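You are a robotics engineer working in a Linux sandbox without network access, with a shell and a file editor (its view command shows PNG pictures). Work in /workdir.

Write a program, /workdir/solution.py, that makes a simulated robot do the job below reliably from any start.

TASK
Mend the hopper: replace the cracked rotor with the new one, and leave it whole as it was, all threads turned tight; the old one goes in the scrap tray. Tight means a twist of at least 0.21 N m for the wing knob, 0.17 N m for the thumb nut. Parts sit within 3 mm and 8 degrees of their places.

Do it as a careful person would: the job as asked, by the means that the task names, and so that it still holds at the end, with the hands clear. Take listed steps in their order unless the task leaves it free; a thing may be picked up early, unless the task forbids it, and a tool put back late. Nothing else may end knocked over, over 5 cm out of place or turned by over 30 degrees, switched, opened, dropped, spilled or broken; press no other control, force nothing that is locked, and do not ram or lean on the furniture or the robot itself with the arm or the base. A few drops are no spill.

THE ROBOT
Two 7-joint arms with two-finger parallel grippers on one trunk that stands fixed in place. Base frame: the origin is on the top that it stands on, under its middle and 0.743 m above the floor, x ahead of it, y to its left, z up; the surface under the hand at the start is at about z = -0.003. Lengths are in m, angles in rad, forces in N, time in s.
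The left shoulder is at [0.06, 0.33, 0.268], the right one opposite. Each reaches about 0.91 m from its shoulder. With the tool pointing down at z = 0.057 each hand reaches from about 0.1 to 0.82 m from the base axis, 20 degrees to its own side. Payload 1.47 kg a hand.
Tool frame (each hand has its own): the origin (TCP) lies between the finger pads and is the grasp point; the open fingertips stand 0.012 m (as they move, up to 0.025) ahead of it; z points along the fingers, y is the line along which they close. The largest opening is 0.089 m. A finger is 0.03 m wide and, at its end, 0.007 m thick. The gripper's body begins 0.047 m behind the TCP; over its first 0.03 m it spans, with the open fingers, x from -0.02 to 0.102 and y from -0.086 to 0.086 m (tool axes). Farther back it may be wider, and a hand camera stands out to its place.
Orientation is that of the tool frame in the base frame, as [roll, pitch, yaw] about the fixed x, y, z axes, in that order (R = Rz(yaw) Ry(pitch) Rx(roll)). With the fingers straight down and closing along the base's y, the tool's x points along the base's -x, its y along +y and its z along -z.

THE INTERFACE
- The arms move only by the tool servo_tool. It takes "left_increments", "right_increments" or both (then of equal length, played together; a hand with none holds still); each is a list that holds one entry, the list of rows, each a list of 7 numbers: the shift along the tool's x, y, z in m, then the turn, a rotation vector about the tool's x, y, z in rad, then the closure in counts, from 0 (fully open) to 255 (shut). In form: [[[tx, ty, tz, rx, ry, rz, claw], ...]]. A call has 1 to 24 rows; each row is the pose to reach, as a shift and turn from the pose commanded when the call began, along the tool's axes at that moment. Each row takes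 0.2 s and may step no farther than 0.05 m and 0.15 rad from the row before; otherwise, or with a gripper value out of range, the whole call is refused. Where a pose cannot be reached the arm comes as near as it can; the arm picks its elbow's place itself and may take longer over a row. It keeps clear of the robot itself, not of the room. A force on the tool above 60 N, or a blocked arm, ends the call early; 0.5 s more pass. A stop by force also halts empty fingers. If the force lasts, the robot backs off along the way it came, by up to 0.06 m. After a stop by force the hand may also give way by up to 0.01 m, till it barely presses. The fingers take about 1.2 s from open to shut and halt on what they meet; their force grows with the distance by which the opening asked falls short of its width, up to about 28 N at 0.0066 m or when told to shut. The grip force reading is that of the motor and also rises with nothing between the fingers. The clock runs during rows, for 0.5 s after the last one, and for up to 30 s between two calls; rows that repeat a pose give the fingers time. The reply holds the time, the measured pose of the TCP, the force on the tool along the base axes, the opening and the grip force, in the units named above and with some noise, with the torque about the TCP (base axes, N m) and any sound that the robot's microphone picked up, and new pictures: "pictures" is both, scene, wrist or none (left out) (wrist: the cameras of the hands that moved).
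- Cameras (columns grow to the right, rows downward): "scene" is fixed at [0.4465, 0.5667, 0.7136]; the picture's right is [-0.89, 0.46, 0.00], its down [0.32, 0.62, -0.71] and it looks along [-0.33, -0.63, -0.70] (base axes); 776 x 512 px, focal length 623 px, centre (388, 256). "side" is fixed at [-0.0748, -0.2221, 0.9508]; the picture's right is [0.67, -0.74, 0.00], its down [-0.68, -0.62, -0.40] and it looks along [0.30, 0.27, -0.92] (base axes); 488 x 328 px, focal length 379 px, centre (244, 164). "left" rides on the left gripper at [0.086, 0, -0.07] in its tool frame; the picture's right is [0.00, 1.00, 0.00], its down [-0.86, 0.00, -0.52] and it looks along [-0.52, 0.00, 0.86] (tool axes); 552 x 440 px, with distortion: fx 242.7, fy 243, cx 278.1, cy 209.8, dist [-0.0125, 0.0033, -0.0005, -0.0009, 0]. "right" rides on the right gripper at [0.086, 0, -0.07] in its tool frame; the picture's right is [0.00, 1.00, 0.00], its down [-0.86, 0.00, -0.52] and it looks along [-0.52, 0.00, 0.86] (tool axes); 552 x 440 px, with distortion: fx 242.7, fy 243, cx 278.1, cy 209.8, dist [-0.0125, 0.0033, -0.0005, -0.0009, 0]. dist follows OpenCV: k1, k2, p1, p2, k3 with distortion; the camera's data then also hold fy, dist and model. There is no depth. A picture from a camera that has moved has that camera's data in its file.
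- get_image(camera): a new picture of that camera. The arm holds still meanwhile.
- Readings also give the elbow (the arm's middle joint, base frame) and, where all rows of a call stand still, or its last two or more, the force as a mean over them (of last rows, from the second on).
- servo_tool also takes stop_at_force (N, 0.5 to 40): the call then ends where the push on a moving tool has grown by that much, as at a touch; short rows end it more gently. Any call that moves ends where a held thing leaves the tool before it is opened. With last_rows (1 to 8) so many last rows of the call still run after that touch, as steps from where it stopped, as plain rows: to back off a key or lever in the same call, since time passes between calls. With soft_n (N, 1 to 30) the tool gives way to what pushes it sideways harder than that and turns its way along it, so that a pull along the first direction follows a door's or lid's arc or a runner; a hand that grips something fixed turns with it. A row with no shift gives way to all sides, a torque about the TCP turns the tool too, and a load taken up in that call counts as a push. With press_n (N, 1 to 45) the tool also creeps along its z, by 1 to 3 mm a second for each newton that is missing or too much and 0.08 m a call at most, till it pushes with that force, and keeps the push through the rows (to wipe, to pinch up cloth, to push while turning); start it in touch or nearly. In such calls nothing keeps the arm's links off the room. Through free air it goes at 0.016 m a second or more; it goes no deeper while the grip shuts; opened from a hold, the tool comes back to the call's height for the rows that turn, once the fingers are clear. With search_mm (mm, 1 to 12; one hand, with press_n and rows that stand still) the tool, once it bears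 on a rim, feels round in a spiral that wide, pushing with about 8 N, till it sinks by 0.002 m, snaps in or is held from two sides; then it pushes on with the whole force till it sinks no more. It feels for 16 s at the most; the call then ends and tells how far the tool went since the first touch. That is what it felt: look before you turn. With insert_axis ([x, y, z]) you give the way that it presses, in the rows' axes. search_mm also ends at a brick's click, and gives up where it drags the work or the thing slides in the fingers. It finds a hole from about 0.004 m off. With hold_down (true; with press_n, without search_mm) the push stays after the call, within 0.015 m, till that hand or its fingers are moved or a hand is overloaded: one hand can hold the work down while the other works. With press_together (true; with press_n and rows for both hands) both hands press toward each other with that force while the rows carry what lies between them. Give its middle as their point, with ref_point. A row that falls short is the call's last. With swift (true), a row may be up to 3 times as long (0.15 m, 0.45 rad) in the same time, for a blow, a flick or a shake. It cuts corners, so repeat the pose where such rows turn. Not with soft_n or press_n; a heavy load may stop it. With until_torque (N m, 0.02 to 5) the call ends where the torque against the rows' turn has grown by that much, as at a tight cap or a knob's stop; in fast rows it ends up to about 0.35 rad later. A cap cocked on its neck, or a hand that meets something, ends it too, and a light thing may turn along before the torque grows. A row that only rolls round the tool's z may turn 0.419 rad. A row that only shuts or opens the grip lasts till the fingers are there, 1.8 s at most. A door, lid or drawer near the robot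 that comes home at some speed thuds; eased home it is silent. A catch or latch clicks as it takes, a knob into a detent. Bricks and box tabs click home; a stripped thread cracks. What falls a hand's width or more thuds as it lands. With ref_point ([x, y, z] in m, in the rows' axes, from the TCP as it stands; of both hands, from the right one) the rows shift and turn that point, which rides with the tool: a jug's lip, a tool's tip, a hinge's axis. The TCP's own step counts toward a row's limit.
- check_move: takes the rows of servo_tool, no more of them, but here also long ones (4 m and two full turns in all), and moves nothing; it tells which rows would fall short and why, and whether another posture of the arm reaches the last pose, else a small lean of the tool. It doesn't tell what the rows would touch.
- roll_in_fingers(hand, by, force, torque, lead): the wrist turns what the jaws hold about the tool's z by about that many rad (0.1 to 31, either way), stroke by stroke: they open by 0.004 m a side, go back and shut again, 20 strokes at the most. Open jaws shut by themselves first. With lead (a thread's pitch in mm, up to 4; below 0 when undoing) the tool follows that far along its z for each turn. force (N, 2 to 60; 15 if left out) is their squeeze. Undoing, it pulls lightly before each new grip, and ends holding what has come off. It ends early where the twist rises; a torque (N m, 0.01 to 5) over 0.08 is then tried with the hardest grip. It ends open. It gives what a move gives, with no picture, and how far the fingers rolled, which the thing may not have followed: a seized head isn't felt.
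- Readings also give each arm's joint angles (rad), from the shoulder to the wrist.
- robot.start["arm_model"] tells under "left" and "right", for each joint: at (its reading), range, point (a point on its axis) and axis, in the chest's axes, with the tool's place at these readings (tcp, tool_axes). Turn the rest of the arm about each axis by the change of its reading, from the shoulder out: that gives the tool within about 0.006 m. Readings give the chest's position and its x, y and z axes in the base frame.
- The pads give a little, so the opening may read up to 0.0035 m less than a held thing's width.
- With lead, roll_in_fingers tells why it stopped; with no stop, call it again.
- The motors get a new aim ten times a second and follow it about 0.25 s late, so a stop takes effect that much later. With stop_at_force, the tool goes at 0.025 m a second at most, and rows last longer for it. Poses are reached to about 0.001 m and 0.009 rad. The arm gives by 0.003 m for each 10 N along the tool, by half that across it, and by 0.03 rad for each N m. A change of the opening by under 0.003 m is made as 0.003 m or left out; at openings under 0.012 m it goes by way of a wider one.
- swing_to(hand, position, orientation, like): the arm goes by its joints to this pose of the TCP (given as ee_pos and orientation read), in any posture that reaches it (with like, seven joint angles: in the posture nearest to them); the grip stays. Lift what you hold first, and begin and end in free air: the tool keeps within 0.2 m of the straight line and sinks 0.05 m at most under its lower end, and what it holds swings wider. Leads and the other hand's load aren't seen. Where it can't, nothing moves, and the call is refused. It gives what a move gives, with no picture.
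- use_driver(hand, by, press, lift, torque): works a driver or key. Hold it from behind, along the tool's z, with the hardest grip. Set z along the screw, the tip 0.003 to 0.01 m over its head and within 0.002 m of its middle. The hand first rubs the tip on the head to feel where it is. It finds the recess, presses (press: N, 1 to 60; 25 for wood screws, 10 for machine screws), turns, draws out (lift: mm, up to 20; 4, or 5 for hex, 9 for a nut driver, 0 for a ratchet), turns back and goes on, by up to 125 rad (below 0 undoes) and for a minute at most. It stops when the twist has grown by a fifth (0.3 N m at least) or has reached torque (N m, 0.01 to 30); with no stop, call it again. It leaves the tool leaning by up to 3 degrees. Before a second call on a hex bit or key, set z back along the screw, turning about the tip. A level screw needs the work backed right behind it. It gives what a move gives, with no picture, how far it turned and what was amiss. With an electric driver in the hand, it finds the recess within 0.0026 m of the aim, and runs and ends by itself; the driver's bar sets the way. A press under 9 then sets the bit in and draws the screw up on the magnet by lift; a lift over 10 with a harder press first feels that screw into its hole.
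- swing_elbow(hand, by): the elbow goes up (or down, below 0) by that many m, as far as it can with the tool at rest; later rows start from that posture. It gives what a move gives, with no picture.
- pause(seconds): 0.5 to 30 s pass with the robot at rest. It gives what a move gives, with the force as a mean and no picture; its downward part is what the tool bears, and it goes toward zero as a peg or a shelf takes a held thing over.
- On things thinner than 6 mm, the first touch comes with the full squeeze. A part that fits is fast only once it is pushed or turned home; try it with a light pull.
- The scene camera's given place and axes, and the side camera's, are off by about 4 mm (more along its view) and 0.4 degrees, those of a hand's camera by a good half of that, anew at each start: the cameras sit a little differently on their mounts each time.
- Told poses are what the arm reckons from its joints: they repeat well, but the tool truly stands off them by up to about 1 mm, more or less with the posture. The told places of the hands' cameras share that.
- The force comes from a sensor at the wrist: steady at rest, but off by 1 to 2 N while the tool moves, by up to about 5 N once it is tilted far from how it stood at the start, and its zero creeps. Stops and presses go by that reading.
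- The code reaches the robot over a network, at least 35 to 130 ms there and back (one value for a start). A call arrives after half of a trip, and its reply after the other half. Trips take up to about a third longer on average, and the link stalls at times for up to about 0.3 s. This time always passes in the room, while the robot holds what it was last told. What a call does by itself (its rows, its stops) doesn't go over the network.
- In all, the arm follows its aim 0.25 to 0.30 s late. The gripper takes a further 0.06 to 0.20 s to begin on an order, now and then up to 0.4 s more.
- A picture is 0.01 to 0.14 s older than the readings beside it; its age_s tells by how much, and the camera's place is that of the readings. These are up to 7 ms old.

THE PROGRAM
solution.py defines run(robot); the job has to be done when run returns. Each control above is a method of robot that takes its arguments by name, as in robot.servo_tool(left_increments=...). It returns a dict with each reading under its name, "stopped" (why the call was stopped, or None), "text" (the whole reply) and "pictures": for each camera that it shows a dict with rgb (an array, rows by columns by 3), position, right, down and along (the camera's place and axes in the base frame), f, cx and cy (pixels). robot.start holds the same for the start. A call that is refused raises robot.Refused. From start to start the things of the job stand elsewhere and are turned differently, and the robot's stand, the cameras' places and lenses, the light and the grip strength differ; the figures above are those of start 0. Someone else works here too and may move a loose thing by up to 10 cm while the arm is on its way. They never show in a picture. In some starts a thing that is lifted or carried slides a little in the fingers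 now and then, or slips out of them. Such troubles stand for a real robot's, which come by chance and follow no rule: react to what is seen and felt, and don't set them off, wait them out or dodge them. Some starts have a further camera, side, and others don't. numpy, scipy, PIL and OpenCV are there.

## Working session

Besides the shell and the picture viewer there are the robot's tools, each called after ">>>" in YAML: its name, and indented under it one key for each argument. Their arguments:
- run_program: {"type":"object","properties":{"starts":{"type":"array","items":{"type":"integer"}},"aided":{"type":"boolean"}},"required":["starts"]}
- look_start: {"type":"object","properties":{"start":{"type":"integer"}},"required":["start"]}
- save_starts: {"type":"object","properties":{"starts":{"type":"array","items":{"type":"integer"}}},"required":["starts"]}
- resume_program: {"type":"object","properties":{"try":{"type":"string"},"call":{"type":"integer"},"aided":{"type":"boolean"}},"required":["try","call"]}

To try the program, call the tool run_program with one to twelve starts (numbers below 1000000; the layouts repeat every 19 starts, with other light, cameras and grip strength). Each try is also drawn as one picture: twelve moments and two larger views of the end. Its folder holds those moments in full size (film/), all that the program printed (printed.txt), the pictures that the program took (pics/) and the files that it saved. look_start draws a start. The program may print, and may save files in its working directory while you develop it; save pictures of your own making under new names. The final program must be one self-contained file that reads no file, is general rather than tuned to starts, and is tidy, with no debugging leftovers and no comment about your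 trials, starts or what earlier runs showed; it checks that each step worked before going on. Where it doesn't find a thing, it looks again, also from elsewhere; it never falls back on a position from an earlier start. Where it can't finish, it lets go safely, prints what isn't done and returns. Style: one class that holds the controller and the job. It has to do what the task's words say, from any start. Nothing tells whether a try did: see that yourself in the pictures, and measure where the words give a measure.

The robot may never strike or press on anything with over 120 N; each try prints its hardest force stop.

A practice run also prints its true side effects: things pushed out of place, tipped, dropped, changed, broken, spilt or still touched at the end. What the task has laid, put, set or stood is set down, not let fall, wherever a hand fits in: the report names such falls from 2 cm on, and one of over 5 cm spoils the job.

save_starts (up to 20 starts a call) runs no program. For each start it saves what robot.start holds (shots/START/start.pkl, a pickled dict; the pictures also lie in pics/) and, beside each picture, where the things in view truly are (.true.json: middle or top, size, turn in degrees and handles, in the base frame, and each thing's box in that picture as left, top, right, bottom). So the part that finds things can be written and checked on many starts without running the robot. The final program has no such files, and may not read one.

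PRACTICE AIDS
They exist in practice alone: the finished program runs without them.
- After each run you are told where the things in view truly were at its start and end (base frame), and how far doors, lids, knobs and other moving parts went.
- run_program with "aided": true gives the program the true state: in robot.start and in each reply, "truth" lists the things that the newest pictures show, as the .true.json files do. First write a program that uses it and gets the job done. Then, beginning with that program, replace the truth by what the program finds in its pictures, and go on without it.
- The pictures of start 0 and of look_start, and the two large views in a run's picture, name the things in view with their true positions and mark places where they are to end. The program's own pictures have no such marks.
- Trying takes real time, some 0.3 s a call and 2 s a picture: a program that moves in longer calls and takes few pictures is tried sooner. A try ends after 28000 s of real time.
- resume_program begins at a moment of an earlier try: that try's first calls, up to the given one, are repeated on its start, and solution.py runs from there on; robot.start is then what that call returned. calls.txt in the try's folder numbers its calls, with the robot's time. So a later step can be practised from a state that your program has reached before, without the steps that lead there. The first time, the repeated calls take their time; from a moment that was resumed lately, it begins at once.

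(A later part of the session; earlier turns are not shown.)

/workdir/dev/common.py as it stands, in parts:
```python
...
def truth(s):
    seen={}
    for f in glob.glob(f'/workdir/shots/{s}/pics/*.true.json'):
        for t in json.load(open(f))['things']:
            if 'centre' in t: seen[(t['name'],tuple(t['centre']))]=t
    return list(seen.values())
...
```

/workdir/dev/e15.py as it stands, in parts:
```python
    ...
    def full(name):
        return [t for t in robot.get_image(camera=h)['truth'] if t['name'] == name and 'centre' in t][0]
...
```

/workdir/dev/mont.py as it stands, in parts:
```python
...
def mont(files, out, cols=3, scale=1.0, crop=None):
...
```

```bash
cd /workdir; cat > dev/vis.py <<'E'
import numpy as np, cv2, pickle, glob
from types import SimpleNamespace as NS
from scipy.spatial.transform import Rotation as Rot
def rotvec(w): return cv2.Rodrigues(np.asarray(w, float))[0]
def rz(a): return rotvec([0, 0, a])
def make_view(p, gain):
    rgb = p['rgb'].astype(np.float32) / gain.astype(np.float32); r, g, b = cv2.split(cv2.GaussianBlur(rgb, (0, 0), 0.6))
    maps = dict(grey=np.sqrt((r + g + b) / 3 + 0.02), blue=b - r, yellow=(r + g) / 2 - b, red=r - (g + b) / 2)
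    return NS(rgb=p['rgb'], maps=maps, C=np.array(p['position']), A=np.array([p['right'], p['down'], p['along']]),
              f=np.array([p['f'], p.get('fy', p['f'])]), c=np.array([p['cx'], p['cy']]), dist=np.array(p['dist']), gap=p['prev'][p['cam'] + '_finger_gap'], tcp=np.array(p['prev'][p['cam'] + '_ee_pos']),
              R=Rot.from_euler('xyz', p['prev'][p['cam'] + '_orientation']).as_matrix(), truth=p['read'].get('truth', []))
def project(v, X, cal=np.zeros(6)):
    x = ((X - v.C) @ v.A.T - cal[:3]) @ rotvec(cal[3:6])
    z = np.maximum(x[..., 2], 0.01); a, b = x[..., 0] / z, x[..., 1] / z
    k1, k2, p1, p2, k3 = v.dist; r2 = np.minimum(a * a + b * b, 4); k = 1 + r2 * (k1 + r2 * (k2 + r2 * k3))
    return np.stack([a * k + 2 * p1 * a * b + p2 * (r2 + 2 * a * a), b * k + p1 * (r2 + 2 * b * b) + 2 * p2 * a * b], -1) * v.f * (1 + (cal[6] if len(cal) > 6 else 0)) + v.c
def ring(r, n, low, high, chan, sign, at=(0, 0), hole=False):
    a = (np.arange(n) + 0.5) * 2 * np.pi / n; d = np.c_[np.cos(a), np.sin(a)]
    return NS(xy=at + r * d, n=-d if hole else d, low=low, high=high, chan=chan, sign=sign)
def rect(hx, hy, nx, ny, low, high, chan, sign, at=(0, 0), keep=0.9):
    P, N = [], []
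    for s in (1, -1):
        t = np.linspace(-keep, keep, nx); P += [np.c_[t * hx, np.full(nx, s * hy)]]; N += [np.tile([0, s], (nx, 1))]
        t = np.linspace(-keep, keep, ny); P += [np.c_[np.full(ny, s * hx), t * hy]]; N += [np.tile([s, 0], (ny, 1))]
    return NS(xy=at + np.vstack(P), n=np.vstack(N).astype(float), low=low, high=high, chan=chan, sign=sign)
def place(o, pose, C):
    R = rotvec([pose[4], pose[5], 0]) @ rz(pose[3]); s = pose[6]
    n = np.c_[o.n, np.zeros(len(o.n))] @ R.T
    P = s * np.c_[o.xy, np.full(len(o.xy), o.high)] @ R.T + pose[:3]
    near = np.sum(n * (C - P), 1) > 0
    return P - np.outer(near * s * (o.high - o.low), R[:, 2]), n, np.cross(R[:, 2], n)
def hand_mask(v, cal):
    m = np.ones(v.rgb.shape[:2], np.uint8); h = v.gap / 2
    tip = 0.0255 - 0.0135 * (v.gap / 0.0887) ** 3.5
    for s in (1, -1):
        for xs, ys, zs in (((-.016, .016), (h, h + .008), (-.02, tip)), ((-.016, .016), (h, h + .015), (-.03, tip - .028)), ((-.018, .018), (h, h + .024), (-.055, tip - .048)), ((-.02, .02), (0, .086), (-.07, -.044))):
            X = np.array([[x, s * y, z] for x in xs for y in ys for z in zs]) @ v.R.T + v.tcp
            cv2.fillConvexPoly(m, cv2.convexHull(project(v, X, cal).round().astype(np.int32)), 0)
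    return cv2.erode(m, np.ones((5, 5)), borderValue=0)
def match(v, o, pose, cal, reach, discs=()):
    P, n, t = place(o, pose, v.C); uv = project(v, P, cal)
    T = project(v, P + 1e-4 * t, cal) - uv; T /= np.linalg.norm(T, axis=1)[:, None] + 1e-12
    N = T[:, ::-1] * [1, -1]; N *= np.sign(np.sum(N * (project(v, P + 1e-4 * n, cal) - uv), 1))[:, None]
    def sample(im, q, mode=cv2.INTER_LINEAR): return cv2.remap(im, q.astype(np.float32), None, mode)
    vis = sample(v.mask, uv[None], cv2.INTER_NEAREST)[0] > 0
    for x, y, z, r in discs:
        k = (z - P[:, 2]) / (v.C[2] - P[:, 2]); Q = P[:, :2] + k[:, None] * (v.C[:2] - P[:, :2])
        vis &= (k < 0.005) | (np.linalg.norm(Q - [x, y], axis=1) > r)
    d = np.arange(-reach - 1.5, reach + 1.51, 0.5)
    prof = sum(sample(v.maps[o.chan], uv[:, None] + d[:, None] * N[:, None] + k * T[:, None]) for k in (-1, 0, 1)) / 3
    g = prof[:, :-4] - prof[:, 4:]; g = g * o.sign if o.sign else np.abs(g); d = d[2:-2]
    peak = (g[:, 1:-1] >= g[:, :-2]) & (g[:, 1:-1] > g[:, 2:])
    i = np.argmax(peak * np.sqrt(np.maximum(g[:, 1:-1], 0)) / (1 + (d[1:-1] / reach) ** 2), 1) + 1; j = np.arange(len(P))
    a, b, c = g[j, i - 1], g[j, i], g[j, i + 1]
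    off = d[i] + 0.25 * np.clip((a - c) / np.minimum(a - 2 * b + c, -1e-6), -1, 1)
    ok = vis & peak[j, i - 1] & (b > 0.025)
    return NS(edge=uv + off[:, None] * N, N=N, w=ok * b / (np.abs(b) + 0.04), vis=vis, off=off, uv=uv)
def fit(views, build, x0, sigma, reaches=(8, 4, 2.5, 2), verbose=False):
    """build(x, view index) -> (list of (outline, pose), cal, discs)"""
    x = np.array(x0, float); free = np.flatnonzero(sigma); sig = np.array(sigma, float)[free]
    for reach in reaches:
        M = []
        for k, v in enumerate(views):
            parts, cal, discs = build(x, k); v.mask = hand_mask(v, cal)
            M.append([match(v, o, p, cal, reach, discs) for o, p in parts])
        def res(x):
            out = []
            for k, v in enumerate(views):
                parts, cal, _ = build(x, k)
                out += [np.sum((project(v, place(o, p, v.C)[0], cal) - m.edge) * m.N, 1) for (o, p), m in zip(parts, M[k])]
            return np.concatenate(out)
        w0 = np.concatenate([m.w for L in M for m in L]); r = res(x)
        J = np.array([(res(x + 1e-3 * s * np.eye(len(x))[i]) - r) / 1e-3 for i, s in zip(free, sig)]).T
        J[np.abs(J).max(1) > 50 * np.percentile(np.abs(J).max(1), 90)] = 0
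        d = np.zeros(len(free)); u0 = (x - x0)[free] / sig
        for it in range(12):
            c = max(0.4, reach * 0.5 * 0.8 ** it); w = w0 / (1 + ((r + J @ d) / c) ** 2)
            H = J.T @ (J * w[:, None]) + np.eye(len(d)); d = -np.linalg.solve(H, J.T @ (w * r) + u0)
        x[free] += d * sig
    r = res(x); vis = np.concatenate([m.vis for L in M for m in L])
    return NS(x=x, q=np.sum((w0 > 0) & (np.abs(r) < 0.8)) / max(vis.sum(), 1), M=M, r=r, w=w0, sd=np.sqrt(np.diag(np.linalg.inv(H))) * sig, n=vis.sum())
def draw(v, M, crop=None, k=3):
    im = cv2.resize((255 * (v.rgb[:, :, ::-1] / 255.) ** 0.7).astype(np.uint8), None, fx=k, fy=k, interpolation=cv2.INTER_CUBIC)
    im[cv2.resize(v.mask, None, fx=k, fy=k, interpolation=0) == 0, 2] += 25
    for m in M:
        for uv, e, w, vis, off in zip(m.uv, m.edge, m.w, m.vis, m.off):
            if not vis: continue
            p = tuple(((uv + .5) * k - .5).round().astype(int)); cv2.circle(im, p, 1, (0, 255, 0) if w > 0 and abs(off) < 0.8 else (0, 0, 255), -1)
            if w > 0: cv2.line(im, p, tuple(((e + .5) * k - .5).round().astype(int)), (255, 0, 255))
    return im if crop is None else im[crop[1] * k:crop[3] * k, crop[0] * k:crop[2] * k]
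def table_gain(pics):
    px = np.vstack([p['rgb'][:230:4, ::4].reshape(-1, 3) for p in pics]).astype(float)
    return np.median(px, 0) * 2
def load(run, idx=None, gain=None):
    S = pickle.load(open(glob.glob(f'/workdir/runs/{run}*/shots.pkl')[0] if '/' not in run else run, 'rb'))
    if gain is None: gain = table_gain(S[:4])
    return [make_view(S[i], gain) for i in (idx if idx is not None else range(len(S)))], gain
E
cat > dev/cal1.py <<'E'
import sys; sys.path.insert(0,'/workdir/dev')
from vis import *; from common import truth; from mont import mont
D = dict(stud=.095, rim_r=.0595, rim_z=.120, nut_r=.0115, nut_z=.067, hole_r=.0028, ear_w=.0105, ear_l=.1075, ear_z=.053, box_x=.0575, box_y=.0575, box_z=.049, plate_x=.114, plate_y=.0635, plate_z=.003)
names = list(D); fixed = ('stud', 'plate_z')
def model(d):
    L = [ring(d['rim_r'], 72, d['rim_z'], d['rim_z'], 'blue', 1)]
    for s in (1, -1):
        L += [ring(d['nut_r'], 24, d['nut_z'], d['nut_z'], 'yellow', 1, (s * d['stud'], 0)), ring(d['hole_r'], 10, d['nut_z'], d['nut_z'], 'yellow', 1, (s * d['stud'], 0), True)]
    L += [rect(d['ear_l'], d['ear_w'], 60, 4, d['ear_z'] - .003, d['ear_z'], 'blue', 1, keep=0.97)]
    L += [rect(d['box_x'], d['box_y'], 20, 20, d['plate_z'], d['box_z'], 'grey', -1), rect(d['plate_x'], d['plate_y'], 30, 16, 0, d['plate_z'], 'grey', 0)]
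    return L
def discs(pose, d, nuts=True):
    s = pose[6]; u = np.array([np.cos(pose[3]), np.sin(pose[3])]) * s * d['stud']
    L = [(pose[0], pose[1], pose[2] + s * z, s * r) for z, r in ((.119, .062), (.10, .06), (.08, .054), (.06, .05), (.047, .058))]
    return L + [(*(pose[:2] + k * u), pose[2] + s * z, s * .013) for k in (1, -1) for z in (.058, .066)]
if __name__ == '__main__':
  out = []
  for st in range(12):
    V, gain = load(f'/workdir/runs/021_start{st}/shots.pkl'); T = {t['name']: t for t in truth(st)}; b = T['hopper base']
    s0 = (b['size'][0] / .2282 + T['hopper bowl']['size'][0] / .215) / 2
    pose0 = np.array([*b['centre'][:2], b['foot_top_z'][0], np.radians(b['yaw']), 0, 0, s0])
    x0 = np.r_[pose0, np.zeros(7), [D[n] for n in names]]
    sig = np.r_[.003, .003, 0, .03, 0, 0, .03, [.003] * 3, [.005] * 3, 0, [0 if n in fixed else .003 for n in names]]
    def build(x, k):
        d = dict(zip(names, x[14:])); return [(o, x[:7]) for o in model(d)], x[7:14], discs(x[:7], d)
    F = fit(V, build, x0, sig, (8, 6, 4, 2.5, 2)); out.append(F.x[14:] * 1000)
    print(st, gain, f'q={F.q:.2f}', 'dxy', ((F.x - x0)[:2] * 1000).round(1), 'ds', round(F.x[6] / s0, 4), 'cal', (F.x[7:10] * 1000).round(1), np.degrees(F.x[10:13]).round(2))
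    if st in (0, 2, 7): cv2.imwrite(f'/tmp/f{st}.png', np.hstack([draw(V[i], F.M[i], (110, 0, 440, 300)) for i in (4, 5)]))
  out = np.array(out)
  for n, m, s in zip(names, np.median(out, 0), out.std(0)): print(n, round(m, 2), round(s, 2), end='; ')
  mont([cv2.imread(f'/tmp/f{s}.png') for s in (0, 7)], '/tmp/m.png', 1, 1)
E
time python dev/cal1.py
```

```text
0 [216. 222. 204.] q=0.83 dxy [-0.1 -0.2] ds 1.0003 cal [-0.7 -0.5  5.4] [0.02 0.07 0.23]
1 [290. 272. 230.] q=0.61 dxy [ 0.2 -0.5] ds 1.0029 cal [-1.  -1.7  4.9] [-0.17 -0.09 -0.14]
2 [290. 276. 262.] q=0.83 dxy [ 0.7 -0.5] ds 1.0072 cal [ 1.2 -2.7  2.2] [ 0.13 -0.04  0.14]
3 [228. 234. 222.] q=0.65 dxy [-0.2  0.8] ds 1.0029 cal [-2.2 -2.2  1.2] [ 0.05  0.04 -0.19]
4 [224. 226. 198.] q=0.77 dxy [-0.1  0.7] ds 1.0001 cal [ 0.9 -2.3  4. ] [ 0.18  0.07 -0.31]
5 [312. 296. 266.] q=0.74 dxy [0.4 1.2] ds 1.0041 cal [-1.3  0.8  4.4] [0.08 0.07 0.04]
6 [300. 310. 300.] q=0.84 dxy [1.  0.2] ds 1.0041 cal [ 0.8 -0.3  6. ] [ 0.09  0.08 -0.15]
7 [266. 266. 254.] q=0.72 dxy [0.4 0.3] ds 1.0033 cal [-1.4 -2.4  5.3] [ 0.07  0.11 -0.05]
8 [272. 272. 262.] q=0.74 dxy [-0.7 -1.4] ds 1.003 cal [0.6 1.1 8.3] [-0.38  0.07 -0.04]
9 [228. 216. 212.] q=0.84 dxy [-0.4 -0.5] ds 1.0021 cal [ 0.2 -1.7  1.7] [-0.22 -0.05 -0.08]
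10 [252. 236. 204.] q=0.64 dxy [0.5 0.1] ds 1.0035 cal [-2.7 -1.5  5.9] [-0.24 -0.16  0.19]
11 [308. 296. 284.] q=0.66 dxy [-0.3 -0.5] ds 1.0014 cal [ 1.6 -1.3  0.7] [0.14 0.07 0.09]
stud 95.0 0.0; rim_r 59.3 0.82; rim_z 115.72 0.71; nut_r 11.28 0.36; nut_z 62.85 0.39; hole_r 2.62 0.16; ear_w 11.88 0.09; ear_l 106.99 0.19; ear_z 49.78 0.43; box_x 59.9 0.15; box_y 57.63 0.18; box_z 45.24 0.5; plate_x 112.89 0.14; plate_y 62.54 0.13; plate_z 3.0 0.0; 
real	0m16.334s
user	0m22.470s
sys	0m0.199s
```

View /tmp/m.png

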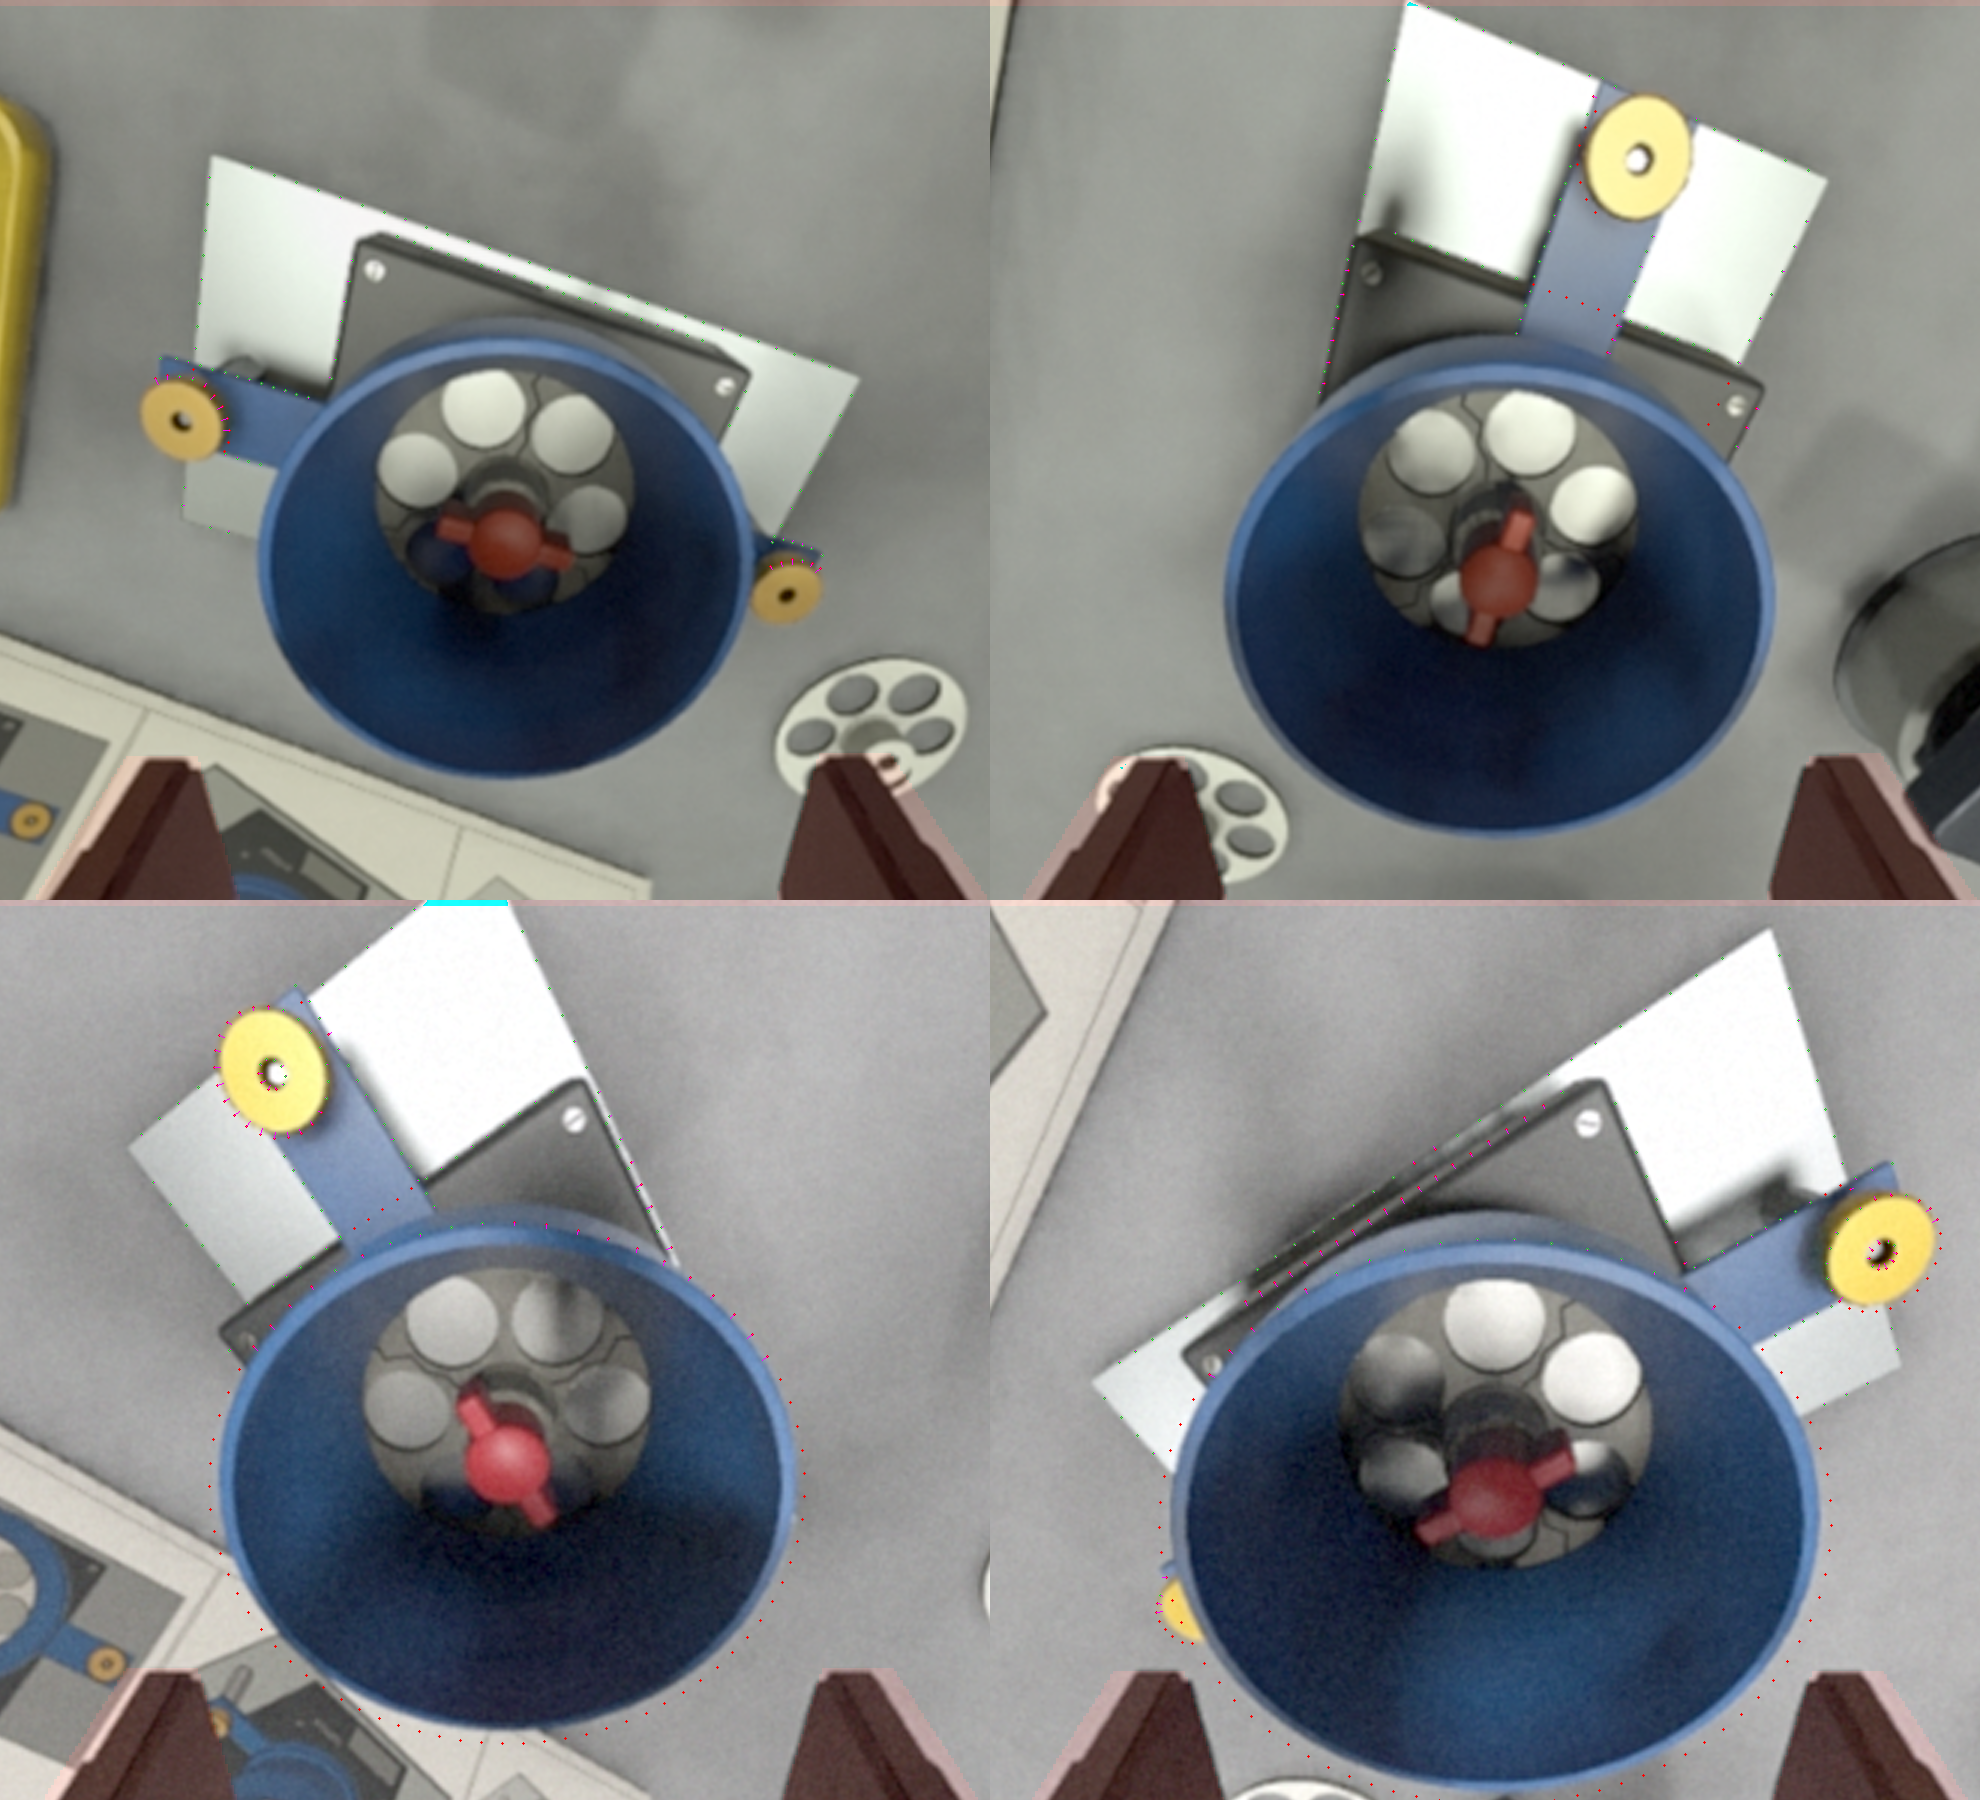

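```bash
cd /workdir; ls; ls dev; nproc; free -g; cat dev/base.py; cat dev/kin.py
```

```text
dev
pics
runs
shots
solution.py
start0
base.py
cal1.py
common.py
e1.py
e10.py
e11.py
e12.py
e13.py
e14.py
e15.py
e16.py
e17.py
e18.py
e2.py
e3.py
e4.py
e5.py
e6.py
e7.py
e8.py
e9.py
kin.py
last.sh
mont.py
v.py
vis.py
z.py
2
               total        used        free      shared  buff/cache   available
Mem:               3           0           3           0           0           3
Swap:              0           0           0
import time, pickle, json
import numpy as np
import cv2
from scipy.spatial.transform import Rotation as Rot

def down(yaw):
    """Tool straight down; yaw = direction (base) in which the camera looks (minus tool x)."""
    c, s = np.cos(yaw), np.sin(yaw)
    return np.array([[-c, -s, 0], [-s, c, 0], [0, 0, -1.0]])

class Base:
    def __init__(self, robot):
        self.robot = robot
        self.r = robot.start
        self.claw = {'left': 0, 'right': 0}
        self.shots = []
    def pos(self, h): return np.array(self.r[h + '_ee_pos'], float)
    def rot(self, h): return Rot.from_euler('xyz', self.r[h + '_orientation']).as_matrix()
    def yaw(self, h):
        R = self.rot(h); return np.arctan2(-R[1, 0], -R[0, 0])
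    def show(self, h, tag=''):
        r = self.r
        print(f"[{r['t']:.1f}] {tag} {h} p={r[h+'_ee_pos']} o={r[h+'_orientation']} F={r[h+'_ft_force']} T={r[h+'_torque']} gap={r[h+'_finger_gap']} gf={r[h+'_gripper_force']} q={r[h+'_joint angles']} stop={r['stopped']}")
    def extra(self):
        return [l for l in self.r['text'].split('\n') if not l.startswith(('left_', 'right_', 'chest', 't:'))]
    def servo(self, h, rows, **kw):
        self.r = self.robot.servo_tool(**{h + '_increments': [[list(map(float, r)) for r in rows]]}, **kw)
        return self.r
    def rows(self, h, p, R, step=0.04, astep=0.14, claw=None):
        p0, R0 = self.pos(h), self.rot(h)
        d = R0.T @ (np.asarray(p, float) - p0); w = Rot.from_matrix(R0.T @ R).as_rotvec()
        n = int(max(1, np.ceil(np.linalg.norm(d) / step), np.ceil(np.linalg.norm(w) / astep)))
        if claw is not None: self.claw[h] = claw
        return [[*(d * (i + 1) / n), *(w * (i + 1) / n), self.claw[h]] for i in range(n)]
    def move(self, h, p, R=None, step=0.04, astep=0.14, claw=None, **kw):
        if R is None: R = self.rot(h)
        while True:
            rows = self.rows(h, p, R, step, astep, claw)
            if len(rows) <= 24:
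                return self.servo(h, rows, **kw)
            self.servo(h, rows[:24], **kw)
            if self.r['stopped']: return self.r
    def grip(self, h, claw):
        self.claw[h] = claw
        return self.servo(h, [[0, 0, 0, 0, 0, 0, claw]])
    def snap(self, cam, tag=''):
        r = self.robot.get_image(camera=cam)
        self.last_img = r
        pic = dict(r['pictures'][cam]); pic['cam'] = cam; pic['tag'] = tag
        pic['read'] = {k: v for k, v in r.items() if k not in ('pictures',) and not (isinstance(v, dict) and 'rgb' in v)}
        pic['prev'] = {k: v for k, v in self.r.items() if k not in ('pictures',) and not (isinstance(v, dict) and 'rgb' in v)}
        self.shots.append(pic)
        return pic
    def dump(self):
        pickle.dump(self.shots, open('shots.pkl', 'wb'))
    def truth(self, name):
        return [t for t in self.robot.start['truth'] if t['name'] == name and 'centre' in t]
class Kin:
    def __init__(self, start, h):
        m = start['arm_model'][h]
        self.at = np.array(m['at']); self.lim = np.array(m['range'])
        o = np.array(start['chest position']); A = np.array(start['chest axes']).T
        self.pt = np.array(m['point']) @ A.T + o
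        self.ax = np.array(m['axis']) @ A.T; self.ax /= np.linalg.norm(self.ax, axis=1)[:, None]
        self.tcp = A @ m['tcp'] + o; self.R = Rot.from_matrix(A @ np.array(m['tool_axes']).T).as_matrix()
    def fk(self, q):
        R, t = np.eye(3), np.zeros(3); P, A = [], []
        for i in range(7):
            P.append(R @ self.pt[i] + t); A.append(R @ self.ax[i])
            Ri = cv2.Rodrigues(self.ax[i] * (q[i] - self.at[i]))[0]
            t = t + R @ (self.pt[i] - Ri @ self.pt[i]); R = R @ Ri
        return R @ self.tcp + t, R @ self.R, np.array(P), np.array(A)
    def ik(self, p, R, q, fix=2):
        q = np.array(q, float); free = [i for i in range(7) if i != fix]
        for _ in range(100):
            x, Rx, P, A = self.fk(q)
            e = np.r_[p - x, 0.3 * cv2.Rodrigues(R @ Rx.T)[0].ravel()]
            if np.linalg.norm(e) < 1e-5: break
            J = np.r_[np.cross(A, x - P).T, 0.3 * A.T][:, free]
            d = J.T @ np.linalg.solve(J @ J.T + 1e-4 * np.eye(6), e)
            q[free] += d * min(1, 0.4 / np.abs(d).max())
        else: return None
        q = np.where(self.lim[:, 1] + self.lim[:, 0] < 0.1, (q + np.pi) % (2 * np.pi) - np.pi, q)
        return q
    def plane(self, h, p, R, q3=0.0):
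        s = -1 if h == 'left' else 1
        b = np.arctan2(p[1] - self.pt[0][1], p[0] - self.pt[0][0])
        yaw = np.arctan2(-R[1, 0], -R[0, 0])
        q7 = (s * (b - yaw) + 2 * np.pi) % (2 * np.pi) - np.pi
        return self.ik(np.array(p), R, [s * b, 0, q3, 2.2, 0, 1.0, q7])

class B2(Base):
    def __init__(self, robot, arm_model=None):
        super().__init__(robot)
        st = robot.start if 'arm_model' in robot.start else pickle.load(open('/workdir/shots/0/start.pkl', 'rb'))
        self.K = {h: Kin(st, h) for h in ('left', 'right')}
        for h in self.claw: self.claw[h] = self.counts(self.r[h + '_finger_gap']) if self.r[h + '_gripper_force'] < 5 else 255
    def counts(self, gap): return float(np.clip(255 * (1 - gap / 0.0887), 0, 255))
    def swing(self, h, p, R, like=None):
        if like is None: like = self.K[h].plane(h, p, R)
        self.r = self.robot.swing_to(hand=h, position=[float(v) for v in p], orientation=[float(v) for v in Rot.from_matrix(R).as_euler('xyz')], like=[float(v) for v in like])
    def roll(self, h, **kw):
        self.r = self.robot.roll_in_fingers(hand=h, **kw); self.show(h, f'roll {kw}'); print('    ', self.extra())
    def tr(self, *names, cam='scene'):
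        r = self.robot.get_image(camera=cam)
        for t in r.get('truth', []):
            if t['name'] in names and 'centre' in t: print('      truth', t['name'], t['centre'], t['yaw'], t['tilt'], t['foot_top_z'])
    def T(self, *names, cam='left'):
        return [(t['name'], t['centre'], t['yaw'], t['tilt']) for t in self.robot.get_image(camera=cam)['truth'] if t['name'] in names and 'centre' in t]
    def sh(self, tag='', h='left'):
        r = self.r; st = (r['stopped'] or '')
        st = st.replace('stopped in row', 'SR').replace('the force on the tool changed by as much as was asked', 'force').split('; the commanded')[0]
        print(f"[{r['t']:.1f}] {tag} p={r[h+'_ee_pos']} yaw={np.degrees(self.yaw(h)):.1f} F={r[h+'_ft_force']} T={r[h+'_torque']} gap={r[h+'_finger_gap']} {st}", [l for l in self.extra() if l and not l.startswith('stopped') and 'joints allow' not in l][:3])
```

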